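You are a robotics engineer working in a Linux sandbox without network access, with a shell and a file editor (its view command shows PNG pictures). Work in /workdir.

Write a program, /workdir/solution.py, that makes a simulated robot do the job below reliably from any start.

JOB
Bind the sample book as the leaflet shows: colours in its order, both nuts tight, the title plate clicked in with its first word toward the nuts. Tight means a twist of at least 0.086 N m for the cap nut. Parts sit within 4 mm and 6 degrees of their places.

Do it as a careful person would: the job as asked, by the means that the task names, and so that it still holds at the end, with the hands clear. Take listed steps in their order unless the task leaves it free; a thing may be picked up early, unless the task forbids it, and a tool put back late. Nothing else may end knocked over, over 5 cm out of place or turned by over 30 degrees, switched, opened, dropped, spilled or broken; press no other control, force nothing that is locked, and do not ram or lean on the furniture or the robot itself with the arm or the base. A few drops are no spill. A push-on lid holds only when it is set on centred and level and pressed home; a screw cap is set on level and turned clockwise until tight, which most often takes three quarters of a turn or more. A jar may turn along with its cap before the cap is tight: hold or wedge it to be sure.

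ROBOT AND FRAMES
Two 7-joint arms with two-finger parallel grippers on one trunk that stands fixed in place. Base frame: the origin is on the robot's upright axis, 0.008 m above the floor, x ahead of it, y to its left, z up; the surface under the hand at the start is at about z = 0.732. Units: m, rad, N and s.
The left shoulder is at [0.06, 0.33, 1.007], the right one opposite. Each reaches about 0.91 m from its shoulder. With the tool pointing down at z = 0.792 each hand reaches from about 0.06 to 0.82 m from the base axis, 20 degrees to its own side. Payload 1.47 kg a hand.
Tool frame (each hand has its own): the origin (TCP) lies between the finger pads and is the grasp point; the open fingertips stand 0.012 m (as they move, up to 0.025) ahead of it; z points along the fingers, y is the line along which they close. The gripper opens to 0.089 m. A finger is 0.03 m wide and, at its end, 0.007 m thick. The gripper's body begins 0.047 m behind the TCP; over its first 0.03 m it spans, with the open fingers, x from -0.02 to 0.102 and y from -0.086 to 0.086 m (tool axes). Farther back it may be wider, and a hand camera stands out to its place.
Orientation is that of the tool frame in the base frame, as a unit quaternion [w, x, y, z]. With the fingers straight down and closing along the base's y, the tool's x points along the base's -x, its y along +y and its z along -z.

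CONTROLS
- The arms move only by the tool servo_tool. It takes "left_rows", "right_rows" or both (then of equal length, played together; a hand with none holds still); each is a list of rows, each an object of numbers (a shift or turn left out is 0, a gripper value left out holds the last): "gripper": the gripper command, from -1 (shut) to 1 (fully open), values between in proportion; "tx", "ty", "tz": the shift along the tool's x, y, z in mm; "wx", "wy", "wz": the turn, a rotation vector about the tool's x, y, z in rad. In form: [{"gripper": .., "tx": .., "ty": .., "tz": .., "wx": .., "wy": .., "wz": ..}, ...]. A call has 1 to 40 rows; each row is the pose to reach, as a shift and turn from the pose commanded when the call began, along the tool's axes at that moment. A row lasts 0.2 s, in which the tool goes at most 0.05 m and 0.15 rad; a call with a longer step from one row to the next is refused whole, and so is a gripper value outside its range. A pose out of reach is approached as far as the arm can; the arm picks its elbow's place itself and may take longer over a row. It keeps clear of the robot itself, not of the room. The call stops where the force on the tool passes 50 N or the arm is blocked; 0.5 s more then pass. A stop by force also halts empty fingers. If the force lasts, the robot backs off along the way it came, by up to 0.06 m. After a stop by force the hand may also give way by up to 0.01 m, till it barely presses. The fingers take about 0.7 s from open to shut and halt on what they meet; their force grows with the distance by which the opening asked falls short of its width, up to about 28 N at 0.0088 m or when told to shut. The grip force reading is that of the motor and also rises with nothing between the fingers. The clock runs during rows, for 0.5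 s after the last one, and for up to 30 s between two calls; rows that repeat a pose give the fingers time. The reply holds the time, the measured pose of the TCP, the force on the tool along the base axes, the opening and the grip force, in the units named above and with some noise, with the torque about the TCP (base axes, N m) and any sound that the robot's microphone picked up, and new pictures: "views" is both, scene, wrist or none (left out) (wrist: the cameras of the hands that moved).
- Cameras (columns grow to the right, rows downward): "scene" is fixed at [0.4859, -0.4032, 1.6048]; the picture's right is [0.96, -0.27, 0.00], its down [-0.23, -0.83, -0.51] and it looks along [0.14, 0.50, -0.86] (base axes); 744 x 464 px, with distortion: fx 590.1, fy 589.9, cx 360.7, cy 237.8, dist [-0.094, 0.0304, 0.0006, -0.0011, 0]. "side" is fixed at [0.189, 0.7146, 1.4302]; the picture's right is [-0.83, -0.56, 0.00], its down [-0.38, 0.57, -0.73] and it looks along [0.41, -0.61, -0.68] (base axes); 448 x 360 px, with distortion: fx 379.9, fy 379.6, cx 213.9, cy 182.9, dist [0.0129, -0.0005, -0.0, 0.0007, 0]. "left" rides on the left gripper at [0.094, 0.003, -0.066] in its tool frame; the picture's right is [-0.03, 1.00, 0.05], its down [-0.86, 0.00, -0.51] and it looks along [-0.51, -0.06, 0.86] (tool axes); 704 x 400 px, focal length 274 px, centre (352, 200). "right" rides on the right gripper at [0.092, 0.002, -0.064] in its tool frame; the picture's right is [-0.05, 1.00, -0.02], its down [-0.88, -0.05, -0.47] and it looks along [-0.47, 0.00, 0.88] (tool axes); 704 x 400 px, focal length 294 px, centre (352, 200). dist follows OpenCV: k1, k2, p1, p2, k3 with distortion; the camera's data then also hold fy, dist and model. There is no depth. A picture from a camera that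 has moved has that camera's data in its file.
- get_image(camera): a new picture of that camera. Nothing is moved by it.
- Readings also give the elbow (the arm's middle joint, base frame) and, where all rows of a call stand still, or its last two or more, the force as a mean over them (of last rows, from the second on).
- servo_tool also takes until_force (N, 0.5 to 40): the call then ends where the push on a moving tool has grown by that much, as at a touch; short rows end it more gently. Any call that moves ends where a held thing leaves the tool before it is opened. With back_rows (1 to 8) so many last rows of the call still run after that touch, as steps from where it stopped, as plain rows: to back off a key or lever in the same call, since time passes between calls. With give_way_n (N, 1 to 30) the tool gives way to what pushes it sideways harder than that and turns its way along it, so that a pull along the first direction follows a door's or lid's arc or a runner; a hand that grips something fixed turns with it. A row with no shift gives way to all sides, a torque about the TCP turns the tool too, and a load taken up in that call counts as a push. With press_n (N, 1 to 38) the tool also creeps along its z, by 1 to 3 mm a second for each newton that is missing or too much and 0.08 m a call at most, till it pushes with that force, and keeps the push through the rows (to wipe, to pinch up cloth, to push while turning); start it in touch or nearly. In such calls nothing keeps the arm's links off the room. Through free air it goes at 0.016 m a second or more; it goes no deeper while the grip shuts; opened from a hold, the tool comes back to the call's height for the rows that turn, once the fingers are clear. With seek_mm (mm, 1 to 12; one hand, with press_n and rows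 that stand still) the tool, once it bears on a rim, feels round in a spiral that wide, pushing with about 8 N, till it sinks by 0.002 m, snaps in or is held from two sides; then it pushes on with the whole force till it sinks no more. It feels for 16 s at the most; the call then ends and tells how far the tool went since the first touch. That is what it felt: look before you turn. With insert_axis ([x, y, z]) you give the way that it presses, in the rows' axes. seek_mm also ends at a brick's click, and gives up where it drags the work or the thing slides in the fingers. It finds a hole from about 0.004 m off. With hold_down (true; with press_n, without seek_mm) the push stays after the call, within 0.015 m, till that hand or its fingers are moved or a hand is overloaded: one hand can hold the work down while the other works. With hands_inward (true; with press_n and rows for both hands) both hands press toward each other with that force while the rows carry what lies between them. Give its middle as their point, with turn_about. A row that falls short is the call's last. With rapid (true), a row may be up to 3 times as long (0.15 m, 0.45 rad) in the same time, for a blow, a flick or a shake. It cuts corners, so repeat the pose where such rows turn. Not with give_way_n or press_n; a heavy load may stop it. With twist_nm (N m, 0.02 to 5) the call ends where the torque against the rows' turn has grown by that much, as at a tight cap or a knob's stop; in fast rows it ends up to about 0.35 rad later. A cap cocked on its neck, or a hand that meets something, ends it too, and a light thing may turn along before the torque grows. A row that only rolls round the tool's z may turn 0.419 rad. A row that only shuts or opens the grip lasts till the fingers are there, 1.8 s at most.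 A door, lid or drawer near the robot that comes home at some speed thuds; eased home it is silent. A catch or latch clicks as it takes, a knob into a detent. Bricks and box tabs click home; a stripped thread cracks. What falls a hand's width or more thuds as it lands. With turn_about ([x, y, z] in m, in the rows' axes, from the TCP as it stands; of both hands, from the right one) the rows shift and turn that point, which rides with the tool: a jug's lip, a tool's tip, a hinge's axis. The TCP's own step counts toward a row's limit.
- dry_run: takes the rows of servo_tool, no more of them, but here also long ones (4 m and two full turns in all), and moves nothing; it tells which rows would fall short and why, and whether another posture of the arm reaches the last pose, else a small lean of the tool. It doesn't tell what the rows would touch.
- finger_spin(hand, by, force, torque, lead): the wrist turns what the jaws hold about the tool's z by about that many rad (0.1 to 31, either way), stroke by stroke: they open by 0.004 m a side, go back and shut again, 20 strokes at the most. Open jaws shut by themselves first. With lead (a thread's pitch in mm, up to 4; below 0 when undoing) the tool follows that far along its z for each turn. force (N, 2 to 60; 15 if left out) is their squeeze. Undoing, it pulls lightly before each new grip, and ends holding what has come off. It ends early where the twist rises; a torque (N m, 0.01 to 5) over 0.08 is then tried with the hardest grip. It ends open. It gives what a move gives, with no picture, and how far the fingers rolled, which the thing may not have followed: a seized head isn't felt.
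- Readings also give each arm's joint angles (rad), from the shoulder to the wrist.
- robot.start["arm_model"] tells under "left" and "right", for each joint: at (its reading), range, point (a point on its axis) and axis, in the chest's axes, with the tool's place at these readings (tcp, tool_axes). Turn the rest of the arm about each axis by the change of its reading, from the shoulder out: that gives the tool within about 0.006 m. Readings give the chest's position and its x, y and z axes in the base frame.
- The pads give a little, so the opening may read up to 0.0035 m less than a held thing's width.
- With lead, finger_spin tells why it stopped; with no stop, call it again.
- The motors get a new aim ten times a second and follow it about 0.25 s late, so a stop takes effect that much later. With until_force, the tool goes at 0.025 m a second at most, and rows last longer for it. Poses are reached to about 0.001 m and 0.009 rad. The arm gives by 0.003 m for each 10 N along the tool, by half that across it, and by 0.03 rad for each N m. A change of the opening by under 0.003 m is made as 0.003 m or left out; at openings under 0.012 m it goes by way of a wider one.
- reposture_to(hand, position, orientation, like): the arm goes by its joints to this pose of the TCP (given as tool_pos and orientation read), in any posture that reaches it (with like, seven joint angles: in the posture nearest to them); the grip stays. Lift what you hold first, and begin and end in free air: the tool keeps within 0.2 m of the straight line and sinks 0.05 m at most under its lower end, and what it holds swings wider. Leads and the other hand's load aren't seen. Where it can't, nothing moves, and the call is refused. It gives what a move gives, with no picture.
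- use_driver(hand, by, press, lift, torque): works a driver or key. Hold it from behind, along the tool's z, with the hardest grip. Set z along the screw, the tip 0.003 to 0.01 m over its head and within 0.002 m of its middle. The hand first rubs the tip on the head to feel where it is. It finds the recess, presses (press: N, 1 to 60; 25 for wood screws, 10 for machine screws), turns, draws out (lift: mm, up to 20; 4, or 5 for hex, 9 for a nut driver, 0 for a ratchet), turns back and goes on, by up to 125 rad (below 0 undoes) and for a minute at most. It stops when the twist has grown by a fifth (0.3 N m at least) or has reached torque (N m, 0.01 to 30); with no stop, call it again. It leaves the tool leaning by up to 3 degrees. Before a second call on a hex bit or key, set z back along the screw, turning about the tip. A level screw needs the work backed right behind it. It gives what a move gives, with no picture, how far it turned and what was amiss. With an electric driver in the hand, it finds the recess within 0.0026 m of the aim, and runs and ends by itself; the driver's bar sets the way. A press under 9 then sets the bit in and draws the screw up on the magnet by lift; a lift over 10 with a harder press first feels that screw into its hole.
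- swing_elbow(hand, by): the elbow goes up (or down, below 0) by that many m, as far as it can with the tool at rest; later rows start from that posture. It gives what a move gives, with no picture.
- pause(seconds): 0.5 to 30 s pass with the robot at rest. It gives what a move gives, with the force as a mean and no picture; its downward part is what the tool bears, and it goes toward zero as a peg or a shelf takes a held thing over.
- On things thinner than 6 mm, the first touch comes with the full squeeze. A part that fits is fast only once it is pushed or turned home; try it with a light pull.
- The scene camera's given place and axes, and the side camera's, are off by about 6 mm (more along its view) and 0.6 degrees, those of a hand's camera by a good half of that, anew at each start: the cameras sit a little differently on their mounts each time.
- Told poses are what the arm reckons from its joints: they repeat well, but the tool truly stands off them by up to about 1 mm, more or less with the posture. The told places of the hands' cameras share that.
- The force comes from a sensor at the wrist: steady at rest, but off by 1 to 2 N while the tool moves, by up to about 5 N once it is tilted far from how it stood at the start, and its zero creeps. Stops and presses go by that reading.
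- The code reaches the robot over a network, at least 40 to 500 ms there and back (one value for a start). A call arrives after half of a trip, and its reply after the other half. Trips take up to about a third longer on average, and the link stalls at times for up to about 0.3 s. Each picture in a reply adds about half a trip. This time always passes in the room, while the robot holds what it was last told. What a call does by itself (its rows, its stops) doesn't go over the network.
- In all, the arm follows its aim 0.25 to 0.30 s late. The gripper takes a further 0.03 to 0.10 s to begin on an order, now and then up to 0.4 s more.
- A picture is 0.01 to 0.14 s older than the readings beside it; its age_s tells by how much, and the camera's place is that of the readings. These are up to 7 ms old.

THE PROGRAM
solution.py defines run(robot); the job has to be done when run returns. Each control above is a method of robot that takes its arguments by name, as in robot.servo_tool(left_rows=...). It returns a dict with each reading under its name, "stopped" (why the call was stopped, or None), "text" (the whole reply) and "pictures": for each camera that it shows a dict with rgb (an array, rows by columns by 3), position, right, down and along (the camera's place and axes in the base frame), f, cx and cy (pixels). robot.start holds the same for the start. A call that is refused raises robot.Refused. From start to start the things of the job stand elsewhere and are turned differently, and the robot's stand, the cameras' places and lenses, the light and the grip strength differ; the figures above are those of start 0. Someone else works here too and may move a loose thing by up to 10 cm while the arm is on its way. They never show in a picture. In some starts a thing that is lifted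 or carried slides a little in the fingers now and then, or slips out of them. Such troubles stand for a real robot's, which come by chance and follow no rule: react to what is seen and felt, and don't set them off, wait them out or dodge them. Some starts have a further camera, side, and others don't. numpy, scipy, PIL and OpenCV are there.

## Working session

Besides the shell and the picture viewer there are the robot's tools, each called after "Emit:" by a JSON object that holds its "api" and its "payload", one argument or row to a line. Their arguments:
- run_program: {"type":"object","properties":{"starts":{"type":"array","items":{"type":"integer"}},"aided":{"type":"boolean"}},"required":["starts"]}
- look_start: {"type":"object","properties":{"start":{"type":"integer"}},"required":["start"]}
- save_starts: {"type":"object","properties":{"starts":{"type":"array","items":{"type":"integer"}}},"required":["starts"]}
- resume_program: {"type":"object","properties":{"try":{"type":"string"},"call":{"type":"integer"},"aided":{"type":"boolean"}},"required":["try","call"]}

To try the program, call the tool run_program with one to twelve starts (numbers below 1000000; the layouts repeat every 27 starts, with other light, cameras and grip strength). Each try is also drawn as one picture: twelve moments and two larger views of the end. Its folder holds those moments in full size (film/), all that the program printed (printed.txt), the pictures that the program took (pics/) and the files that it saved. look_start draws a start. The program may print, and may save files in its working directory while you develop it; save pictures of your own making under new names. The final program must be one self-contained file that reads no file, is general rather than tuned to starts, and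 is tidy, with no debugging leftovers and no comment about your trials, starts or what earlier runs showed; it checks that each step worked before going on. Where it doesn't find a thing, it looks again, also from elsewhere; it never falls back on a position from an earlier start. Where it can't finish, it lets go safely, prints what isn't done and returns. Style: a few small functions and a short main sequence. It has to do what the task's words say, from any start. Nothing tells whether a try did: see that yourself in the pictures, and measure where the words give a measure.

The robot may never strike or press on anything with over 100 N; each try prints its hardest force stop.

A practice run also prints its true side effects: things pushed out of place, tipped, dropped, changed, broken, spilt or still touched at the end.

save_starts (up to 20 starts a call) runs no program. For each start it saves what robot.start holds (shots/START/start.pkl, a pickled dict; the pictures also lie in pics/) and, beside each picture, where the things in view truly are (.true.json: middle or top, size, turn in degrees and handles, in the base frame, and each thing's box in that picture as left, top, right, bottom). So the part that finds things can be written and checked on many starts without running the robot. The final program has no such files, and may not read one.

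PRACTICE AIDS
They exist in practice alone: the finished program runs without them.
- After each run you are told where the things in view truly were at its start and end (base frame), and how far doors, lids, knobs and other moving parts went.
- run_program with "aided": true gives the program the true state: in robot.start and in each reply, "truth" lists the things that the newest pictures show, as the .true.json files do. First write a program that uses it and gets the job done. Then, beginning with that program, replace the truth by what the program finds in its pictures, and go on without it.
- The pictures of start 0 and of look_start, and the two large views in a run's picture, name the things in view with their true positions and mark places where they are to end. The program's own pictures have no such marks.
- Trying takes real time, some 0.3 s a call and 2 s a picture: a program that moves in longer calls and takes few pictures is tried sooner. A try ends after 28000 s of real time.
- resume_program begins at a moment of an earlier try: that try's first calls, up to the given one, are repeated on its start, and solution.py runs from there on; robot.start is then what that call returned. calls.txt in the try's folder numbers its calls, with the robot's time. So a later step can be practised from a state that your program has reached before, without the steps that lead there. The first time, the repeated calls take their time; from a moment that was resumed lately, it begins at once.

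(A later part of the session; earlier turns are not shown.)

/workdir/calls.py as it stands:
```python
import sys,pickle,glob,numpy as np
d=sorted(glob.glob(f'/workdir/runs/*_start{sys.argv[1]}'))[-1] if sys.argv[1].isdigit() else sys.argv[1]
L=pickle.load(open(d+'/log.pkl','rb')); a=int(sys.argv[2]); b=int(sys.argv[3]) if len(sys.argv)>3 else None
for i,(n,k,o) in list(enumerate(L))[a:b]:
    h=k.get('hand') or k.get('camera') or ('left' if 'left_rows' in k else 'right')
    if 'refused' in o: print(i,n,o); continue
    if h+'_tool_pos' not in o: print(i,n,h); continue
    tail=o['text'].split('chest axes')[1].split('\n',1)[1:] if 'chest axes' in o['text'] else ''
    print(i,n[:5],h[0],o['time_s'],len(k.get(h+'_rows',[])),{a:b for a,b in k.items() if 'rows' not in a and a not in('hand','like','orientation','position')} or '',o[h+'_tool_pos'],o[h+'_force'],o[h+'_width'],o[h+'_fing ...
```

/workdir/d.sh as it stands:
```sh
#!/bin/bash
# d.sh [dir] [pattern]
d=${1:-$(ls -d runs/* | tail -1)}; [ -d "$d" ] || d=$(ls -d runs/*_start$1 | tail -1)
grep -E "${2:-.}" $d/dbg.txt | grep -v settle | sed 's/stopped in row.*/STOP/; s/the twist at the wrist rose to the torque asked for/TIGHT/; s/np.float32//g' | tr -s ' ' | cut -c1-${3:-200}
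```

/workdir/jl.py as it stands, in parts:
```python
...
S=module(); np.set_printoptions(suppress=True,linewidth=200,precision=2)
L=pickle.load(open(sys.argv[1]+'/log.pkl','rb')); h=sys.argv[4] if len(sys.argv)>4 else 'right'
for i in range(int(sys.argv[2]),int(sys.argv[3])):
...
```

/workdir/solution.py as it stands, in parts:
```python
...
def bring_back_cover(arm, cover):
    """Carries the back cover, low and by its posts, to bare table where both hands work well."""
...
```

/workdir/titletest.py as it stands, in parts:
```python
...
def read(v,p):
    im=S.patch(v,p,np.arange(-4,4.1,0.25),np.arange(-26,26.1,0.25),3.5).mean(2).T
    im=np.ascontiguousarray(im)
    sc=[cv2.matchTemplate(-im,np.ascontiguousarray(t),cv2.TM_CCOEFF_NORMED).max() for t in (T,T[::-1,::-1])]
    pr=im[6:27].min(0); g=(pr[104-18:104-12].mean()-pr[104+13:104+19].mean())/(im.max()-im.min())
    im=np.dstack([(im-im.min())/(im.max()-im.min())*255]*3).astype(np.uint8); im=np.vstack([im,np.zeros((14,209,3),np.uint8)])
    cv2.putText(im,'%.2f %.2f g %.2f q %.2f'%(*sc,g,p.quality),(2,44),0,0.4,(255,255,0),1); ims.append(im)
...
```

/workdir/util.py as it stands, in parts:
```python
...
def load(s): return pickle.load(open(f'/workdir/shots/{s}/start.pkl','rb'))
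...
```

Emit:
{"api": "run_program", "payload": {
  "starts": [110,111,112,113,114,115,116,117,118,119,120,133]
}}

```text
start 110: the program ran to its end; ended at 1556 s after 602 calls; force stops 0; side effects: none; picture: runs/040_start110/film.png
truly, at the start (base frame, m): back cover middle [0.567, 0.151, 0.76], turned 98.0 degrees; green sample leaf middle [0.577, 0.503, 0.753], turned 89.0 degrees; spacer middle [0.668, 0.023, 0.752], turned 89.0 degrees; red sample leaf middle [0.515, 0.348, 0.753], turned 97.0 degrees; spacer middle [0.663, -0.038, 0.752], turned 96.0 degrees; blue sample leaf middle [0.75, 0.373, 0.753], turned 97.0 degrees; spacer middle [0.659, -0.088, 0.752], turned 75.0 degrees; yellow sample leaf middle [0.503, 0.498, 0.753], turned 80.0 degrees; spacer middle [0.737, -0.143, 0.752], turned -85.0 degrees; purple sample leaf middle [0.591, 0.359, 0.753], turned -83.0 degrees; spacer middle [0.756, 0.01, 0.752], turned -107.0 degrees; orange sample leaf middle [0.65, 0.509, 0.753], turned -96.0 degrees; spacer middle [0.753, -0.038, 0.752], turned -91.0 degrees; black sample leaf middle [0.728, 0.521, 0.753], turned 91.0 degrees; spacer middle [0.745, -0.084, 0.752], turned -76.0 degrees; front cover middle [0.667, 0.365, 0.753], turned 97.0 degrees
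truly, at the end (base frame, m): back cover middle [0.386, 0.036, 0.76], turned 86.0 degrees; green sample leaf middle [0.386, 0.035, 0.741], turned 86.0 degrees; spacer middle [0.382, -0.016, 0.741], turned 86.0 degrees; red sample leaf middle [0.386, 0.035, 0.746], turned 86.0 degrees; spacer middle [0.383, -0.016, 0.746], turned 86.0 degrees; blue sample leaf middle [0.385, 0.035, 0.751], turned 87.0 degrees; spacer middle [0.382, -0.016, 0.751], turned 87.0 degrees; yellow sample leaf middle [0.386, 0.035, 0.756], turned 86.0 degrees; spacer middle [0.383, -0.016, 0.764], turned -94.0 degrees; purple sample leaf middle [0.385, 0.035, 0.761], turned 87.0 degrees; spacer middle [0.383, -0.016, 0.769], turned -94.0 degrees; orange sample leaf middle [0.386, 0.035, 0.766], turned 86.0 degrees; spacer middle [0.383, -0.016, 0.76], turned -93.0 degrees; black sample leaf middle [0.386, 0.035, 0.771], turned 86.0 degrees; spacer middle [0.382, -0.016, 0.755], turned -94.0 degrees; front cover middle [0.386, 0.035, 0.776], turned 86.0 degrees
The book is bound.

start 111: the program ran to its end; ended at 1420 s after 598 calls; force stops 0; side effects: none; picture: runs/040_start111/film.png
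truly, at the start (base frame, m): back cover middle [0.661, 0.093, 0.757], turned 95.0 degrees; green sample leaf middle [0.625, 0.44, 0.75], turned 90.0 degrees; spacer middle [0.7, -0.046, 0.75], turned -86.0 degrees; red sample leaf middle [0.696, 0.448, 0.75], turned 91.0 degrees; spacer middle [0.682, -0.093, 0.75], turned 64.0 degrees; blue sample leaf middle [0.561, 0.29, 0.75], turned 95.0 degrees; spacer middle [0.676, -0.143, 0.75], turned 73.0 degrees; yellow sample leaf middle [0.71, 0.298, 0.75], turned 94.0 degrees; spacer middle [0.748, -0.217, 0.75], turned 108.0 degrees; purple sample leaf middle [0.638, 0.292, 0.75], turned 101.0 degrees; spacer middle [0.782, -0.065, 0.75], turned 89.0 degrees; orange sample leaf middle [0.547, 0.438, 0.75], turned 86.0 degrees; spacer middle [0.763, -0.112, 0.75], turned 109.0 degrees; black sample leaf middle [0.781, 0.307, 0.75], turned 99.0 degrees; spacer middle [0.755, -0.163, 0.75], turned -101.0 degrees; front cover middle [0.767, 0.452, 0.751], turned -87.0 degrees
truly, at the end (base frame, m): back cover middle [0.388, 0.036, 0.757], turned 84.0 degrees; green sample leaf middle [0.389, 0.035, 0.737], turned 84.0 degrees; spacer middle [0.383, -0.017, 0.756], turned -96.0 degrees; red sample leaf middle [0.388, 0.035, 0.742], turned 84.0 degrees; spacer middle [0.383, -0.017, 0.738], turned 84.0 degrees; blue sample leaf middle [0.388, 0.035, 0.747], turned 85.0 degrees; spacer middle [0.382, -0.017, 0.742], turned 84.0 degrees; yellow sample leaf middle [0.388, 0.035, 0.752], turned 84.0 degrees; spacer middle [0.383, -0.017, 0.761], turned 84.0 degrees; purple sample leaf middle [0.388, 0.035, 0.757], turned 84.0 degrees; spacer middle [0.382, -0.017, 0.766], turned 84.0 degrees; orange sample leaf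 middle [0.388, 0.035, 0.762], turned 84.0 degrees; spacer middle [0.383, -0.017, 0.747], turned 84.0 degrees; black sample leaf middle [0.388, 0.035, 0.768], turned 84.0 degrees; spacer middle [0.383, -0.017, 0.752], turned -96.0 degrees; front cover middle [0.389, 0.036, 0.773], turned 84.0 degrees
The book is bound.

start 112: the program ran to its end; ended at 1605 s after 692 calls; force stops 0; side effects: none; picture: runs/040_start112/film.png
truly, at the start (base frame, m): back cover middle [0.671, 0.022, 0.777], turned 63.0 degrees; green sample leaf middle [0.813, 0.2, 0.77], turned 89.0 degrees; spacer middle [0.707, -0.115, 0.768], turned 74.0 degrees; red sample leaf middle [0.614, 0.384, 0.77], turned 86.0 degrees; spacer middle [0.743, -0.29, 0.768], turned -90.0 degrees; blue sample leaf middle [0.743, 0.206, 0.77], turned 85.0 degrees; spacer middle [0.676, -0.218, 0.768], turned -127.0 degrees; yellow sample leaf middle [0.672, 0.21, 0.77], turned -97.0 degrees; spacer middle [0.663, -0.266, 0.768], turned -108.0 degrees; purple sample leaf middle [0.685, 0.379, 0.77], turned 87.0 degrees; spacer middle [0.789, -0.141, 0.768], turned 71.0 degrees; orange sample leaf middle [0.757, 0.372, 0.77], turned 85.0 degrees; spacer middle [0.779, -0.194, 0.768], turned 36.0 degrees; black sample leaf middle [0.825, 0.363, 0.77], turned -94.0 degrees; spacer middle [0.757, -0.247, 0.768], turned 66.0 degrees; front cover middle [0.602, 0.214, 0.771], turned 84.0 degrees
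truly, at the end (base frame, m): back cover middle [0.387, 0.047, 0.777], turned 84.0 degrees; green sample leaf middle [0.387, 0.046, 0.756], turned 83.0 degrees; spacer middle [0.38, -0.007, 0.767], turned 83.0 degrees; red sample leaf middle [0.387, 0.046, 0.761], turned 84.0 degrees; spacer middle [0.381, -0.007, 0.781], turned -97.0 degrees; blue sample leaf middle [0.387, 0.046, 0.767], turned 83.0 degrees; spacer middle [0.38, -0.007, 0.762], turned -97.0 degrees; yellow sample leaf middle [0.386, 0.046, 0.772], turned 83.0 degrees; spacer middle [0.38, -0.008, 0.757], turned -97.0 degrees; purple sample leaf middle [0.387, 0.046, 0.777], turned 83.0 degrees; spacer middle [0.381, -0.008, 0.786], turned 83.0 degrees; orange sample leaf middle [0.387, 0.046, 0.782], turned 83.0 degrees; spacer middle [0.38, -0.007, 0.777], turned 83.0 degrees; black sample leaf middle [0.387, 0.046, 0.788], turned 83.0 degrees; spacer middle [0.381, -0.008, 0.772], turned 83.0 degrees; front cover middle [0.387, 0.046, 0.794], turned 83.0 degrees
back cover: the left arm fell short (stopped in row 4 (left hand): the held thing left the tool; the commanded pose is now the measured one)
withdrawing: the left arm fell short (stopped in row 7 (left hand): the held thing left the tool; the commanded pose is now the measured one)
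withdrawing: the left arm fell short (stopped in row 4 (left hand): the held thing left the tool; the commanded pose is now the measured one)
leaf 2: the leaf did not go over the posts
The book is bound.

start 113: the program ran to its end; ended at 1258 s after 695 calls; force stops 0; side effects: book nut on the floor; picture: runs/040_start113/film.png
truly, at the start (base frame, m): back cover middle [0.624, 0.144, 0.774], turned -20.0 degrees; green sample leaf middle [0.636, 0.461, 0.767], turned 86.0 degrees; spacer middle [0.618, -0.03, 0.767], turned 47.0 degrees; red sample leaf middle [0.711, 0.46, 0.767], turned 83.0 degrees; spacer middle [0.609, -0.084, 0.767], turned -120.0 degrees; blue sample leaf middle [0.561, 0.311, 0.767], turned -92.0 degrees; spacer middle [0.602, -0.139, 0.767], turned -103.0 degrees; yellow sample leaf middle [0.48, 0.458, 0.767], turned -104.0 degrees; spacer middle [0.592, -0.186, 0.767], turned 57.0 degrees; purple sample leaf middle [0.564, 0.459, 0.767], turned -89.0 degrees; spacer middle [0.7, -0.047, 0.767], turned -96.0 degrees; orange sample leaf middle [0.717, 0.313, 0.767], turned -100.0 degrees; spacer middle [0.667, -0.2, 0.767], turned -123.0 degrees; black sample leaf middle [0.483, 0.307, 0.767], turned 94.0 degrees; spacer middle [0.677, -0.148, 0.767], turned 71.0 degrees; front cover middle [0.636, 0.304, 0.767], turned -99.0 degrees
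truly, at the end (base frame, m): back cover middle [0.387, 0.042, 0.773], turned 85.0 degrees; green sample leaf middle [0.386, 0.041, 0.753], turned 85.0 degrees; spacer middle [0.383, -0.012, 0.778], turned 85.0 degrees; red sample leaf middle [0.387, 0.041, 0.758], turned 85.0 degrees; spacer middle [0.382, -0.012, 0.773], turned -95.0 degrees; blue sample leaf middle [0.387, 0.041, 0.763], turned 86.0 degrees; spacer middle [0.383, -0.012, 0.783], turned -95.0 degrees; yellow sample leaf middle [0.387, 0.041, 0.769], turned 85.0 degrees; spacer middle [0.383, -0.012, 0.759], turned 85.0 degrees; purple sample leaf middle [0.387, 0.041, 0.774], turned 85.0 degrees; spacer middle [0.383, -0.012, 0.764], turned -94.0 degrees; orange sample leaf middle [0.387, 0.041, 0.779], turned 85.0 degrees; spacer middle [0.383, -0.012, 0.768], turned -95.0 degrees; black sample leaf middle [0.387, 0.041, 0.784], turned 85.0 degrees; spacer middle [0.382, -0.012, 0.754], turned 85.0 degrees; front cover middle [0.387, 0.042, 0.79], turned 85.0 degrees
first nut: the right arm fell short (stopped in row 5 (right hand): the held thing left the tool; the commanded pose is now the measured one)
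second nut: no nut is to be seen
second nut: no nut is to be seen
second nut: no nut is to be seen
second nut: no nut is to be seen
Not done: second nut, tightening the nuts, title plate

start 114: the program ran to its end; ended at 1483 s after 622 calls; force stops 0; side effects: none; picture: runs/040_start114/film.png
truly, at the start (base frame, m): back cover middle [0.614, 0.067, 0.774], turned 161.0 degrees; green sample leaf middle [0.488, 0.437, 0.766], turned 105.0 degrees; spacer middle [0.648, -0.037, 0.765], turned -89.0 degrees; red sample leaf middle [0.652, 0.294, 0.766], turned 99.0 degrees; spacer middle [0.645, -0.095, 0.765], turned 112.0 degrees; blue sample leaf middle [0.723, 0.304, 0.766], turned 96.0 degrees; spacer middle [0.653, -0.15, 0.765], turned -91.0 degrees; yellow sample leaf middle [0.704, 0.465, 0.766], turned 101.0 degrees; spacer middle [0.658, -0.203, 0.765], turned 111.0 degrees; purple sample leaf middle [0.561, 0.447, 0.766], turned 101.0 degrees; spacer middle [0.728, -0.038, 0.765], turned 105.0 degrees; orange sample leaf middle [0.633, 0.454, 0.766], turned 96.0 degrees; spacer middle [0.733, -0.206, 0.765], turned -92.0 degrees; black sample leaf middle [0.507, 0.278, 0.766], turned -86.0 degrees; spacer middle [0.736, -0.147, 0.765], turned 81.0 degrees; front cover middle [0.578, 0.286, 0.767], turned -84.0 degrees
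truly, at the end (base frame, m): back cover middle [0.389, 0.039, 0.774], turned 81.0 degrees; green sample leaf middle [0.389, 0.038, 0.754], turned 81.0 degrees; spacer middle [0.381, -0.016, 0.755], turned -99.0 degrees; red sample leaf middle [0.388, 0.038, 0.759], turned 82.0 degrees; spacer middle [0.381, -0.015, 0.779], turned 81.0 degrees; blue sample leaf middle [0.389, 0.038, 0.764], turned 82.0 degrees; spacer middle [0.381, -0.015, 0.759], turned -98.0 degrees; yellow sample leaf middle [0.389, 0.038, 0.769], turned 81.0 degrees; spacer middle [0.381, -0.015, 0.769], turned 81.0 degrees; purple sample leaf middle [0.389, 0.038, 0.775], turned 81.0 degrees; spacer middle [0.381, -0.015, 0.764], turned 82.0 degrees; orange sample leaf middle [0.389, 0.038, 0.78], turned 81.0 degrees; spacer middle [0.381, -0.015, 0.774], turned -99.0 degrees; black sample leaf middle [0.389, 0.038, 0.786], turned 81.0 degrees; spacer middle [0.381, -0.015, 0.784], turned 81.0 degrees; front cover middle [0.389, 0.039, 0.792], turned 81.0 degrees
back cover: the left camera's views of the back cover disagree
The book is bound.

start 115: the program ran to its end; ended at 1540 s after 623 calls; force stops 0; side effects: none; picture: runs/040_start115/film.png
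truly, at the start (base frame, m): back cover middle [0.554, 0.102, 0.763], turned 20.0 degrees; green sample leaf middle [0.662, 0.448, 0.758], turned 69.0 degrees; spacer middle [0.577, -0.042, 0.757], turned -80.0 degrees; red sample leaf middle [0.514, 0.483, 0.758], turned 72.0 degrees; spacer middle [0.584, -0.097, 0.757], turned 129.0 degrees; blue sample leaf middle [0.475, 0.322, 0.758], turned -83.0 degrees; spacer middle [0.601, -0.154, 0.757], turned 83.0 degrees; yellow sample leaf middle [0.553, 0.302, 0.758], turned 88.0 degrees; spacer middle [0.606, -0.203, 0.757], turned 104.0 degrees; purple sample leaf middle [0.702, 0.27, 0.758], turned 91.0 degrees; spacer middle [0.668, -0.035, 0.757], turned 106.0 degrees; orange sample leaf middle [0.627, 0.285, 0.758], turned 87.0 degrees; spacer middle [0.674, -0.083, 0.757], turned 107.0 degrees; black sample leaf middle [0.74, 0.433, 0.758], turned 72.0 degrees; spacer middle [0.691, -0.131, 0.757], turned -108.0 degrees; front cover middle [0.596, 0.471, 0.758], turned -116.0 degrees
truly, at the end (base frame, m): back cover middle [0.388, 0.039, 0.763], turned 80.0 degrees; green sample leaf middle [0.387, 0.038, 0.744], turned 81.0 degrees; spacer middle [0.379, -0.011, 0.758], turned -100.0 degrees; red sample leaf middle [0.388, 0.038, 0.749], turned 80.0 degrees; spacer middle [0.379, -0.012, 0.754], turned 80.0 degrees; blue sample leaf middle [0.388, 0.038, 0.754], turned 80.0 degrees; spacer middle [0.379, -0.012, 0.772], turned 80.0 degrees; yellow sample leaf middle [0.388, 0.038, 0.759], turned 80.0 degrees; spacer middle [0.38, -0.012, 0.767], turned 80.0 degrees; purple sample leaf middle [0.388, 0.038, 0.764], turned 80.0 degrees; spacer middle [0.379, -0.012, 0.763], turned 80.0 degrees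; orange sample leaf middle [0.388, 0.038, 0.769], turned 80.0 degrees; spacer middle [0.379, -0.011, 0.75], turned 80.0 degrees; black sample leaf middle [0.388, 0.038, 0.774], turned 80.0 degrees; spacer middle [0.379, -0.012, 0.745], turned -99.0 degrees; front cover middle [0.388, 0.038, 0.779], turned 80.0 degrees
The book is bound.

start 116: the program ran to its end; ended at 1396 s after 638 calls; force stops 0; side effects: none; picture: runs/040_start116/film.png
truly, at the start (base frame, m): back cover middle [0.647, 0.144, 0.76], turned -49.0 degrees; green sample leaf middle [0.57, 0.317, 0.755], turned 83.0 degrees; spacer middle [0.743, -0.206, 0.753], turned -129.0 degrees; red sample leaf middle [0.649, 0.304, 0.755], turned 82.0 degrees; spacer middle [0.697, -0.026, 0.753], turned -112.0 degrees; blue sample leaf middle [0.725, 0.289, 0.755], turned 77.0 degrees; spacer middle [0.67, -0.138, 0.753], turned 52.0 degrees; yellow sample leaf middle [0.814, 0.276, 0.755], turned 85.0 degrees; spacer middle [0.66, -0.192, 0.753], turned -109.0 degrees; purple sample leaf middle [0.669, 0.461, 0.755], turned 76.0 degrees; spacer middle [0.785, -0.045, 0.753], turned 50.0 degrees; orange sample leaf middle [0.755, 0.449, 0.755], turned 78.0 degrees; spacer middle [0.687, -0.085, 0.753], turned 45.0 degrees; black sample leaf middle [0.832, 0.436, 0.755], turned 75.0 degrees; spacer middle [0.758, -0.152, 0.753], turned -70.0 degrees; front cover middle [0.588, 0.477, 0.755], turned -103.0 degrees
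truly, at the end (base frame, m): back cover middle [0.388, 0.039, 0.76], turned 83.0 degrees; green sample leaf middle [0.387, 0.038, 0.74], turned 83.0 degrees; spacer middle [0.381, -0.013, 0.751], turned -97.0 degrees; red sample leaf middle [0.388, 0.038, 0.746], turned 83.0 degrees; spacer middle [0.382, -0.013, 0.755], turned -97.0 degrees; blue sample leaf middle [0.388, 0.038, 0.751], turned 83.0 degrees; spacer middle [0.381, -0.013, 0.765], turned 83.0 degrees; yellow sample leaf middle [0.388, 0.038, 0.756], turned 83.0 degrees; spacer middle [0.381, -0.013, 0.76], turned -97.0 degrees; purple sample leaf middle [0.388, 0.038, 0.761], turned 83.0 degrees; spacer middle [0.381, -0.013, 0.746], turned 83.0 degrees; orange sample leaf middle [0.388, 0.038, 0.766], turned 83.0 degrees; spacer middle [0.381, -0.013, 0.769], turned 82.0 degrees; black sample leaf middle [0.389, 0.038, 0.771], turned 82.0 degrees; spacer middle [0.381, -0.014, 0.741], turned -97.0 degrees; front cover middle [0.388, 0.038, 0.777], turned 83.0 degrees
leaf 1: the left arm fell short (stopped in row 5 (left hand): the held thing left the tool; the commanded pose is now the measured one)
The book is bound.

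start 117: the program ran to its end; ended at 239 s after 120 calls; force stops 0; side effects: none; picture: runs/040_start117/film.png
truly, at the start (base frame, m): back cover middle [0.592, 0.166, 0.764], turned -137.0 degrees; green sample leaf middle [0.757, 0.35, 0.76], turned 98.0 degrees; spacer middle [0.668, 0.025, 0.757], turned 96.0 degrees; red sample leaf middle [0.61, 0.506, 0.76], turned 91.0 degrees; spacer middle [0.745, -0.145, 0.757], turned 87.0 degrees; blue sample leaf middle [0.607, 0.358, 0.76], turned 87.0 degrees; spacer middle [0.667, -0.079, 0.757], turned 61.0 degrees; yellow sample leaf middle [0.689, 0.506, 0.76], turned -95.0 degrees; spacer middle [0.664, -0.141, 0.757], turned 83.0 degrees; purple sample leaf middle [0.53, 0.51, 0.76], turned -85.0 degrees; spacer middle [0.75, 0.027, 0.757], turned 105.0 degrees; orange sample leaf middle [0.528, 0.353, 0.76], turned 87.0 degrees; spacer middle [0.756, -0.032, 0.757], turned -84.0 degrees; black sample leaf middle [0.685, 0.355, 0.76], turned 98.0 degrees; spacer middle [0.752, -0.085, 0.757], turned -106.0 degrees; front cover middle [0.769, 0.509, 0.76], turned -105.0 degrees
truly, at the end (base frame, m): back cover middle [0.501, 0.059, 0.764], turned 12.0 degrees; green sample leaf middle [0.757, 0.35, 0.76], turned 98.0 degrees; spacer middle [0.668, 0.0, 0.757], turned 104.0 degrees; red sample leaf middle [0.61, 0.506, 0.76], turned 91.0 degrees; spacer middle [0.769, -0.158, 0.757], turned 95.0 degrees; blue sample leaf middle [0.607, 0.358, 0.76], turned 87.0 degrees; spacer middle [0.682, -0.103, 0.757], turned 69.0 degrees; yellow sample leaf middle [0.689, 0.506, 0.76], turned -95.0 degrees; spacer middle [0.688, -0.164, 0.757], turned 90.0 degrees; purple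 sample leaf middle [0.53, 0.51, 0.76], turned -85.0 degrees; spacer middle [0.75, 0.013, 0.757], turned 113.0 degrees; orange sample leaf middle [0.528, 0.353, 0.76], turned 87.0 degrees; spacer middle [0.763, -0.045, 0.757], turned -75.0 degrees; black sample leaf middle [0.685, 0.355, 0.76], turned 98.0 degrees; spacer middle [0.768, -0.098, 0.757], turned -98.0 degrees; front cover middle [0.769, 0.509, 0.76], turned -105.0 degrees
back cover: the left arm fell short (stopped in row 14 (left hand): the held thing left the tool; the commanded pose is now the measured one)
back cover: the left arm fell short (stopped in row 2 (left hand): the held thing left the tool; the commanded pose is now the measured one)
withdrawing: the left arm fell short (stopped in row 3 (left hand): the held thing left the tool; the commanded pose is now the measured one)
back cover: the left arm fell short (stopped in row 14 (left hand): the held thing left the tool; the commanded pose is now the measured one)
back cover: the left arm fell short (stopped in row 2 (left hand): the held thing left the tool; the commanded pose is now the measured one)
Not done: back cover, finding the leaves, finding the spacers, leaf 1, spacer 1, leaf 2, spacer 2, leaf 3, spacer 3, leaf 4, spacer 4, leaf 5, spacer 5, leaf 6, spacer 6, leaf 7, spacer 7, front cover, brass strip, first nut, second nut, tightening the nuts, title plate

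start 118: the program ran to its end; ended at 1554 s after 631 calls; force stops 0; side effects: none; picture: runs/040_start118/film.png
truly, at the start (base frame, m): back cover middle [0.636, -0.015, 0.773], turned 141.0 degrees; green sample leaf middle [0.558, 0.207, 0.765], turned 66.0 degrees; spacer middle [0.616, -0.162, 0.764], turned 113.0 degrees; red sample leaf middle [0.75, 0.321, 0.765], turned 73.0 degrees; spacer middle [0.739, -0.299, 0.764], turned 111.0 degrees; blue sample leaf middle [0.825, 0.291, 0.765], turned 83.0 degrees; spacer middle [0.639, -0.258, 0.764], turned 77.0 degrees; yellow sample leaf middle [0.631, 0.178, 0.765], turned 77.0 degrees; spacer middle [0.647, -0.31, 0.764], turned -85.0 degrees; purple sample leaf middle [0.704, 0.164, 0.765], turned 84.0 degrees; spacer middle [0.71, -0.145, 0.764], turned -118.0 degrees; orange sample leaf middle [0.783, 0.138, 0.765], turned 71.0 degrees; spacer middle [0.714, -0.199, 0.764], turned -73.0 degrees; black sample leaf middle [0.674, 0.338, 0.765], turned -104.0 degrees; spacer middle [0.722, -0.248, 0.764], turned -46.0 degrees; front cover middle [0.599, 0.354, 0.765], turned 67.0 degrees
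truly, at the end (base frame, m): back cover middle [0.391, 0.039, 0.773], turned 88.0 degrees; green sample leaf middle [0.39, 0.038, 0.753], turned 88.0 degrees; spacer middle [0.389, -0.015, 0.773], turned 88.0 degrees; red sample leaf middle [0.39, 0.038, 0.758], turned 88.0 degrees; spacer middle [0.389, -0.015, 0.768], turned 88.0 degrees; blue sample leaf middle [0.391, 0.038, 0.763], turned 88.0 degrees; spacer middle [0.389, -0.015, 0.758], turned 88.0 degrees; yellow sample leaf middle [0.391, 0.038, 0.768], turned 88.0 degrees; spacer middle [0.389, -0.015, 0.778], turned -92.0 degrees; purple sample leaf middle [0.39, 0.038, 0.773], turned 88.0 degrees; spacer middle [0.389, -0.015, 0.753], turned -92.0 degrees; orange sample leaf middle [0.391, 0.038, 0.779], turned 88.0 degrees; spacer middle [0.389, -0.015, 0.782], turned -92.0 degrees; black sample leaf middle [0.391, 0.038, 0.784], turned 88.0 degrees; spacer middle [0.389, -0.015, 0.763], turned -92.0 degrees; front cover middle [0.391, 0.039, 0.79], turned 88.0 degrees
The book is bound.

start 119: the program ran to its end; ended at 1486 s after 616 calls; force stops 0; side effects: none; picture: runs/040_start119/film.png
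truly, at the start (base frame, m): back cover middle [0.64, 0.037, 0.773], turned -103.0 degrees; green sample leaf middle [0.873, 0.335, 0.768], turned -121.0 degrees; spacer middle [0.651, -0.13, 0.766], turned 111.0 degrees; red sample leaf middle [0.651, 0.41, 0.768], turned -127.0 degrees; spacer middle [0.652, -0.177, 0.766], turned -74.0 degrees; blue sample leaf middle [0.799, 0.362, 0.768], turned 55.0 degrees; spacer middle [0.663, -0.229, 0.766], turned 88.0 degrees; yellow sample leaf middle [0.67, 0.233, 0.768], turned -102.0 degrees; spacer middle [0.661, -0.276, 0.766], turned -89.0 degrees; purple sample leaf middle [0.593, 0.26, 0.768], turned 74.0 degrees; spacer middle [0.731, -0.125, 0.766], turned -66.0 degrees; orange sample leaf middle [0.818, 0.178, 0.768], turned 81.0 degrees; spacer middle [0.742, -0.278, 0.766], turned 77.0 degrees; black sample leaf middle [0.721, 0.383, 0.768], turned 47.0 degrees; spacer middle [0.739, -0.223, 0.766], turned -109.0 degrees; front cover middle [0.739, 0.209, 0.768], turned -102.0 degrees
truly, at the end (base frame, m): back cover middle [0.387, 0.037, 0.773], turned 85.0 degrees; green sample leaf middle [0.386, 0.036, 0.754], turned 86.0 degrees; spacer middle [0.383, -0.014, 0.773], turned 85.0 degrees; red sample leaf middle [0.386, 0.036, 0.759], turned 85.0 degrees; spacer middle [0.383, -0.014, 0.755], turned -94.0 degrees; blue sample leaf middle [0.387, 0.036, 0.764], turned 85.0 degrees; spacer middle [0.382, -0.014, 0.759], turned 85.0 degrees; yellow sample leaf middle [0.386, 0.036, 0.769], turned 85.0 degrees; spacer middle [0.382, -0.014, 0.768], turned -95.0 degrees; purple sample leaf middle [0.387, 0.036, 0.774], turned 85.0 degrees; spacer middle [0.382, -0.014, 0.764], turned -95.0 degrees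; orange sample leaf middle [0.387, 0.036, 0.779], turned 85.0 degrees; spacer middle [0.383, -0.014, 0.782], turned 85.0 degrees; black sample leaf middle [0.387, 0.036, 0.784], turned 85.0 degrees; spacer middle [0.382, -0.014, 0.777], turned -95.0 degrees; front cover middle [0.387, 0.037, 0.789], turned 85.0 degrees
leaf 2: the left arm fell short (stopped in row 5 (left hand): the held thing left the tool; the commanded pose is now the measured one)
The book is bound.

start 120: the program ran to its end; ended at 1569 s after 629 calls; force stops 0; side effects: none; picture: runs/040_start120/film.png
truly, at the start (base frame, m): back cover middle [0.575, 0.051, 0.762], turned -36.0 degrees; green sample leaf middle [0.652, 0.232, 0.756], turned 79.0 degrees; spacer middle [0.648, -0.118, 0.755], turned 96.0 degrees; red sample leaf middle [0.624, 0.407, 0.756], turned 66.0 degrees; spacer middle [0.639, -0.161, 0.755], turned -93.0 degrees; blue sample leaf middle [0.58, 0.254, 0.756], turned 83.0 degrees; spacer middle [0.629, -0.218, 0.755], turned 70.0 degrees; yellow sample leaf middle [0.723, 0.208, 0.756], turned 74.0 degrees; spacer middle [0.613, -0.265, 0.755], turned -91.0 degrees; purple sample leaf middle [0.848, 0.326, 0.756], turned 60.0 degrees; spacer middle [0.731, -0.134, 0.755], turned -117.0 degrees; orange sample leaf middle [0.801, 0.182, 0.756], turned 60.0 degrees; spacer middle [0.721, -0.188, 0.755], turned -105.0 degrees; black sample leaf middle [0.698, 0.38, 0.756], turned -111.0 degrees; spacer middle [0.712, -0.23, 0.755], turned 101.0 degrees; front cover middle [0.773, 0.352, 0.757], turned -112.0 degrees
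truly, at the end (base frame, m): back cover middle [0.384, 0.038, 0.762], turned 84.0 degrees; green sample leaf middle [0.384, 0.037, 0.743], turned 85.0 degrees; spacer middle [0.379, -0.013, 0.748], turned 85.0 degrees; red sample leaf middle [0.384, 0.037, 0.747], turned 85.0 degrees; spacer middle [0.379, -0.013, 0.743], turned -95.0 degrees; blue sample leaf middle [0.384, 0.037, 0.752], turned 85.0 degrees; spacer middle [0.379, -0.013, 0.766], turned 84.0 degrees; yellow sample leaf middle [0.384, 0.037, 0.757], turned 85.0 degrees; spacer middle [0.379, -0.013, 0.761], turned -95.0 degrees; purple sample leaf middle [0.384, 0.037, 0.762], turned 85.0 degrees; spacer middle [0.38, -0.013, 0.77], turned -96.0 degrees; orange sample leaf middle [0.384, 0.037, 0.767], turned 84.0 degrees; spacer middle [0.379, -0.013, 0.757], turned -95.0 degrees; black sample leaf middle [0.384, 0.037, 0.772], turned 84.0 degrees; spacer middle [0.379, -0.013, 0.752], turned 85.0 degrees; front cover middle [0.384, 0.038, 0.778], turned 84.0 degrees
leaf 1: the leaf sticks on the posts
The book is bound.

start 133: the program ran to its end; ended at 1574 s after 634 calls; force stops 0; side effects: none; picture: runs/040_start133/film.png
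truly, at the start (base frame, m): back cover middle [0.672, 0.038, 0.769], turned 166.0 degrees; green sample leaf middle [0.723, 0.264, 0.764], turned 68.0 degrees; spacer middle [0.675, -0.072, 0.761], turned -76.0 degrees; red sample leaf middle [0.852, 0.385, 0.764], turned -94.0 degrees; spacer middle [0.666, -0.127, 0.761], turned 86.0 degrees; blue sample leaf middle [0.689, 0.429, 0.764], turned -89.0 degrees; spacer middle [0.73, -0.247, 0.761], turned -108.0 degrees; yellow sample leaf middle [0.572, 0.309, 0.764], turned 68.0 degrees; spacer middle [0.751, -0.082, 0.761], turned -91.0 degrees; purple sample leaf middle [0.776, 0.406, 0.764], turned 84.0 degrees; spacer middle [0.744, -0.19, 0.761], turned 104.0 degrees; orange sample leaf middle [0.649, 0.284, 0.764], turned 71.0 degrees; spacer middle [0.743, -0.141, 0.761], turned 83.0 degrees; black sample leaf middle [0.798, 0.235, 0.764], turned 81.0 degrees; spacer middle [0.662, -0.176, 0.761], turned -131.0 degrees; front cover middle [0.62, 0.454, 0.764], turned 89.0 degrees
truly, at the end (base frame, m): back cover middle [0.388, 0.042, 0.769], turned 83.0 degrees; green sample leaf middle [0.388, 0.041, 0.749], turned 83.0 degrees; spacer middle [0.382, -0.01, 0.755], turned -97.0 degrees; red sample leaf middle [0.388, 0.042, 0.754], turned 83.0 degrees; spacer middle [0.382, -0.01, 0.75], turned 83.0 degrees; blue sample leaf middle [0.388, 0.042, 0.759], turned 83.0 degrees; spacer middle [0.382, -0.01, 0.764], turned -96.0 degrees; yellow sample leaf middle [0.388, 0.042, 0.764], turned 84.0 degrees; spacer middle [0.382, -0.01, 0.778], turned -97.0 degrees; purple sample leaf middle [0.388, 0.042, 0.769], turned 83.0 degrees; spacer middle [0.382, -0.01, 0.768], turned 83.0 degrees; orange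 sample leaf middle [0.388, 0.042, 0.774], turned 83.0 degrees; spacer middle [0.382, -0.01, 0.773], turned 83.0 degrees; black sample leaf middle [0.388, 0.042, 0.779], turned 83.0 degrees; spacer middle [0.382, -0.009, 0.759], turned -97.0 degrees; front cover middle [0.388, 0.042, 0.785], turned 83.0 degrees
The book is bound.
```

```bash
cd /workdir; (for d in runs/040_*; do echo $d; done | xargs -P2 -n1 python cache.py >/dev/null 2>&1 &) ; ./d.sh runs/040_start117 . 130; python calls.py runs/040_start117 0 200 120 | grep -B5 -A3 "held thing" | sed -E 's/stopped in row ([0-9]+) \(left hand\): the held thing left the to.*/LEFT@\1/; s/stopped in row ([0-9]+).*force.*/F@\1/; s/servo//; s/.until_force.://' | cut -c1-130
```

```text
== reading the leaflet 0.0 1
leaflet 0.86
== back cover 14.3 8
calib left 0.7399 [ -1.3 1.2 -10.9 8.9 5.7 -0.1] 0.9688 0.9 [0.5918 0.1652 0.7399]
 grasp [ 1. 0. -36.1 -3137.9 -0. 0. ] -0.007 9.1 [-0.2, 0.1, 0.4]
!! back cover: the left arm fell short (STOP
== back cover 68.8 34
calib left 0.7394 [ -0.7 1.5 -10. 9.4 3.8 2.6] 0.9655 0.87 [0.5344 0.0778 0.7394]
 grasp [ 0. -0.1 -36.7 3137.3 -2.7 3.6] -0.0101 20.7 [-1.2, 0.4, 3.0]
!! back cover: the left arm fell short (STOP
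== back cover 119.0 62
calib left 0.7393 [ -1.1 1.2 -10.1 9.5 5. 0.8] 0.9668 0.87 [0.5433 0.0899 0.7393]
 grasp [ 0.2 -0.4 -36.4 -3140.7 -0.7 2.8] -0.0077 3.2 [0.0, -0.3, 1.1]
!! back cover: the left arm fell short (STOP
== back cover 177.3 90
calib left 0.7395 [ -1. 1.2 -10.5 9.4 4.6 0.7] 0.9674 0.87 [0.5001 0.0584 0.7395]
 grasp [ 0.1 -0.2 -37. 2.1 -4.4 3.6] -0.0101 21.8 [-1.5, 0.5, 3.5]
!! back cover: the left arm fell short (STOP
== pushing back the leaves' board 238.9 121
== pushing back the spacers' board 12.5 121
25 get_image left
26  l 53.9 9  [0.5916, 0.1661, 0.8546] [-0.4, -0.2, 0.1] 0.0888 0.1  
27 get_image left
28  l 56.7 8  [0.6281, 0.1997, 0.7905] [-0.4, -0.1, 0.1] 0.0452 0.0  
29  l 58.5 6 { 2.5} [0.6285, 0.1997, 0.7752] [-0.2, 0.1, 0.1] 0.0452 0.1  
30  l 60.4 2  [0.6285, 0.1996, 0.776] [-0.2, 0.1, 0.4] 0.0308 9.1 LEFT@2
31  l 62.4 4  [0.629, 0.1998, 0.8075] [0.0, 0.2, 1.8] 0.03 3.3  
32  l 65.8 31  [0.5179, 0.0975, 0.8066] [0.0, -0.2, 0.3] 0.0284 0.1 LEFT@14
33  l 68.8 12  [0.55, 0.3004, 0.9205] [-0.3, 0.0, 0.2] 0.0284 0.1  
34  l 70.6 6  [0.6002, 0.1797, 0.96] [-0.2, -0.1, 0.2] 0.0888 0.0  
35 get_image left
--
54  l 109.2 7  [0.5338, 0.079, 0.8539] [-0.1, -0.1, 0.1] 0.0888 0.2  
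55 get_image left
56  l 111.9 8  [0.5038, 0.1187, 0.7907] [-0.3, -0.2, 0.3] 0.0452 0.1  
57  l 113.7 6 { 2.5} [0.504, 0.1188, 0.7755] [-0.3, 0.0, 0.3] 0.0452 0.0  
58  l 114.9 2  [0.504, 0.1189, 0.7761] [-1.2, 0.4, 3.0] 0.0276 20.7  
59  l 115.9 4  [0.5037, 0.1191, 0.8007] [-0.7, 0.0, 0.0] 0.0288 5.6 LEFT@2
60  l 116.8 7  [0.5037, 0.1188, 0.8538] [-0.5, 0.0, 0.4] 0.0284 0.0 LEFT@3
61  l 119.0 8  [0.55, 0.3009, 0.92] [-0.2, -0.1, 0.2] 0.0284 0.1  
62  l 120.8 6  [0.5998, 0.1796, 0.9596] [-0.1, -0.1, 0.3] 0.0888 0.0  
63 get_image left
--
83 get_image left
84  l 164.6 8  [0.5199, 0.1356, 0.7902] [-0.2, -0.3, 0.5] 0.0456 0.0  
85  l 166.4 6 { 2.5} [0.5202, 0.1351, 0.7752] [-0.3, -0.2, 0.5] 0.0456 0.0  
86  l 167.6 2  [0.5203, 0.135, 0.7757] [0.0, -0.3, 1.1] 0.03 3.2  
87  l 169.1 4  [0.5205, 0.135, 0.8059] [-0.4, -0.2, -0.2] 0.03 3.7  
88  l 172.5 22  [0.4274, 0.0253, 0.806] [-0.5, 0.2, 0.2] 0.0272 0.0 LEFT@14
89  l 177.3 21  [0.5501, 0.2999, 0.9196] [-0.3, -0.3, 0.4] 0.0272 0.1  
90  l 179.2 6  [0.5996, 0.1797, 0.9603] [-0.4, -0.3, 0.3] 0.0888 0.0  
91 get_image left
--
110  l 222.2 12  [0.4991, 0.0579, 0.8546] [-0.4, -0.5, 0.1] 0.0888 0.1  
111 get_image left
112  l 224.9 8  [0.4499, 0.0485, 0.7908] [-0.3, -0.2, 0.3] 0.0452 0.0  
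113  l 226.7 6 { 2.5} [0.4503, 0.0481, 0.7758] [-0.3, -0.3, 0.4] 0.0452 0.1  
114  l 227.9 2  [0.45, 0.0482, 0.7765] [-1.5, 0.5, 3.5] 0.0276 21.8  
115  l 228.7 4  [0.4496, 0.0485, 0.7972] [-0.7, -0.4, 0.0] 0.03 6.9 LEFT@2
116  l 230.7 7  [0.4498, 0.0484, 0.8007] [-0.4, -0.4, -0.1] 0.0292 3.8  
117  l 232.9 7 { 2.5} [0.4504, 0.0481, 0.7795] [-0.3, -0.1, 0.3] 0.0292 3.6 F@7
118  l 234.1 2  [0.4504, 0.0481, 0.7795] [-0.1, -0.2, 0.2] 0.0468 0.1  
```

```bash
cd /workdir && for s in 112 113 116 119; do echo "# $s"; python calls.py runs/040_start$s 0 900 220 | grep -B3 -A1 "held thing" | sed -E 's/stopped in row ([0-9]+) \((left|right) hand\): the held thing left the t.*measured one/LEFT@\1/; s/stopped in row ([0-9]+).*force.*/F@\1/; s/servo//; s/.until_force.://' | cut -c1-130; done
```

```text
# 112
31 get_image left
32  l 68.8 8  [0.646, -0.026, 0.801] [0.1, 0.1, -0.1] 0.0488 0.0  
33  l 70.6 6 { 2.5} [0.6466, -0.0263, 0.7864] [0.1, -0.1, 0.2] 0.0488 0.0  
34  l 72.5 2  [0.6459, -0.0264, 0.7854] [0.0, -0.1, 0.1] 0.0328 6.2 LEFT@2
35  l 73.6 4  [0.6454, -0.0263, 0.8163] [0.2, -0.1, 0.6] 0.036 12.5 LEFT@4
36  l 76.0 7  [0.6456, -0.0258, 0.8095] [-0.3, 0.1, 0.2] 0.0328 8.2 LEFT@7
37  l 77.5 7  [0.6469, -0.0266, 0.846] [0.3, 0.0, 0.5] 0.032 0.1 LEFT@4
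38  l 80.5 12  [0.5497, 0.3002, 0.9193] [0.0, 0.0, -0.1] 0.032 0.1  
# 113
429  r 738.1 5  [0.5422, -0.0563, 0.8436] [0.7, 0.0, -0.6] 0.0156 25.2  
430  r 741.0 11  [0.4559, -0.0521, 0.8625] [1.0, 0.0, -0.7] 0.0156 26.0  
431 get_image right
432  r 742.6 6  [0.3399, -0.0501, 0.8627] [0.3, 0.1, -1.1] 0.0056 0.1 LEFT@5
433  r 745.6 12  [0.5501, -0.3002, 0.9202] [0.7, 0.0, -0.8] 0.0056 0.0  heard: thud, thud, thud
# 116
91  l 189.2 7  [0.4893, 0.3088, 0.7845] [0.4, 0.3, -0.1] 0.0592 0.1  
92  l 191.0 6 { 2.5} [0.4888, 0.3093, 0.7691] [0.4, 0.3, -0.2] 0.0592 0.0  
93  l 192.3 2  [0.4888, 0.3091, 0.7694] [0.4, 0.1, 0.0] 0.0517 22.2  
94  l 193.6 5  [0.4882, 0.3087, 0.8299] [0.6, 0.3, 0.0] 0.0424 0.0 LEFT@5
95  l 195.4 6  [0.5502, 0.3002, 0.9204] [0.4, 0.2, -0.1] 0.0424 0.0  
# 119
130  l 276.3 7  [0.5354, 0.4101, 0.7986] [0.0, 0.0, -0.2] 0.0592 0.1  
131  l 278.2 6 { 2.5} [0.5355, 0.4107, 0.7839] [-0.1, -0.1, 0.3] 0.0592 0.1  
132  l 280.0 2  [0.5356, 0.4106, 0.7841] [0.1, -0.2, 0.6] 0.0504 23.3  
133  l 281.4 5  [0.535, 0.41, 0.8432] [0.4, -0.3, -0.1] 0.0413 0.0 LEFT@5
134  r 283.0 4  [0.5503, -0.2995, 0.9203] [0.2, 0.2, 0.5] 0.0596 0.0  
```

```bash
cd /workdir && for d in runs/0[0-3]*; do f=$d/dbg.txt; [ -f $f ] && grep -q "== back cover" $f && echo -n "${d#runs/}: $(grep -A6 -m1 '== back cover' $f | grep -m1 grasp | sed -E 's/.*grasp \[ *([^ ]+) +[^ ]+ +([^ ]+)[^]]*\] ([^ ]+) ([^ ]+).*/\1 \2 \3 \4/'); "; done; echo; for d in runs/040*; do echo -n "${d#runs/040_start}: $(grep -m1 grasp $d/dbg.txt| sed -E 's/.*grasp \[ *([^ ]+) +[^ ]+ +([^ ]+)[^]]*\] ([^ ]+) ([^ ]+).*/\3 \4/'); "; done; echo; grep -l "back cover" runs/0[0-2]*/solution.py | head -3; grep -h -A12 "def bring_back_cover" runs/01[0-9]*/solution.py | grep -E "grasp|\"\"\"" | sort | uniq -c
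```

```text
032_start0: -0.2 -37.1 -0.007 4.5; 032_start10: ; 032_start24: -0.4 -36.3 -0.0077 5.5; 032_start25: ; 035_start10: -51.9 -22.9 -0.0082 2.9; 035_start25: -49. -23.1 -0.0076 2.9; 036_start25: 2.8 -36.2 -0.0073 3.3; 037_start40: 0.2 -36.8 -0.0073 3.6; 037_start41: -0.3 -36.5 -0.0074 3.5; 037_start42: -0.9 -36.4 -0.0095 6.2; 037_start43: -0.3 -36.6 -0.008 4.2; 037_start44: -0.5 -36.9 -0.0079 4.8; 037_start45: -0.3 -36.4 -0.0079 3.3; 037_start46: 0.6 -36.3 -0.007 3.6; 037_start47: 0.5 -36.7 -0.0074 4.0; 037_start48: 0.1 -37.2 -0.0094 5.7; 037_start49: -0.3 -36.4 -0.0072 4.0; 037_start50: 0.4 -36.9 -0.007 3.1; 037_start64: 1.7 -35.2 -0.0071 3.5; 038_start2: 0.7 -36.3 -0.0077 3.8; 038_start3: -0.2 -36.8 -0.0073 3.2; 039_start2: -0.1 -36.7 -0.0078 4.2; 039_start4: -0. -37. -0.0077 4.5; 
110: -0.0076 3.7; 111: -0.0073 3.8; 112: -0.0078 6.2; 113: -0.0073 3.6; 114: -0.0078 3.3; 115: -0.007 3.8; 116: -0.0069 4.1; 117: -0.007 9.1; 118: -0.0084 4.3; 119: -0.0071 3.7; 120: -0.0077 3.2; 133: -0.0075 3.6; 
runs/007_start11/solution.py
runs/007_start17/solution.py
runs/007_start25/solution.py
     14     """Sets the back cover down on bare table where both hands work well, its posts to the right."""
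      6     grasp(arm, cover, grip_on(arm, cover))
      6     grasp(arm, cover, grip_on(arm, cover), squeeze=0.006)
      2     grasp(arm, cover, raised(grip_on(arm, cover), 0.012))
```

```bash
cd /workdir && python - <<'E'
import glob,pickle,re,os
for d in sorted(glob.glob('runs/0[0-3]*')):
    if not os.path.exists(d+'/log.pkl') or int(d[5:8])>35: continue
    src=open(d+'/solution.py').read(); m=re.search(r'def bring_back_cover.*?(grasp\(.*?)\n',src,re.S)
    if not m: continue
    try: L=pickle.load(open(d+'/log.pkl','rb'))
    except Exception: continue
    if L[0][2].get('time_s',0)>1: continue
    out=[]
    for n,k,o in L[1:70]:
        if 'left_rows' in k and 'left_width' in o and 0.01<o['left_width']<0.056 and o['left_finger_force']>0.8: out.append('%.1f/%.0f%s'%(o['left_width']*1000,o['left_finger_force'],'L' if 'held thing' in (o['stopped'] or '') else ''))
        elif out and 'left_rows' in k: out.append('L' if 'held thing' in (o.get('stopped') or '') else ''); break
    if out: print(d[5:].replace('start',''),m.group(1)[17:70],' '.join(out[:8]))
E
```

```text
010_1  grip_on(arm, cover)) 34.0/21
012_1  grip_on(arm, cover)) 52.4/1 L
013_1  grip_on(arm, cover)) 52.4/1 52.4/1 
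013_24  grip_on(arm, cover)) 51.6/1 52.0/1 
014_1  grip_on(arm, cover), squeeze=0.006) 48.8/2 48.4/1 48.4/2 48.4/2 
014_24  grip_on(arm, cover), squeeze=0.006) 49.1/1 
019_1  raised(grip_on(arm, cover), 0.012)) 32.0/4 32.0/3 32.0/4 32.0/3 
032_0  raised(grip_on(arm, cover), 0.012)) 32.1/4 32.1/3 32.1/4 32.1/4 
032_24  raised(grip_on(arm, cover), 0.012)) 32.4/6 32.4/4L 32.0/3 32.0/3 
035_10  raised(grip_on(arm, cover), -0.0035)) 47.1/3 46.7/3 46.7/2 46.7/2 
035_25  raised(grip_on(arm, cover), -0.0035)) 45.3/3 44.7/2 L
```

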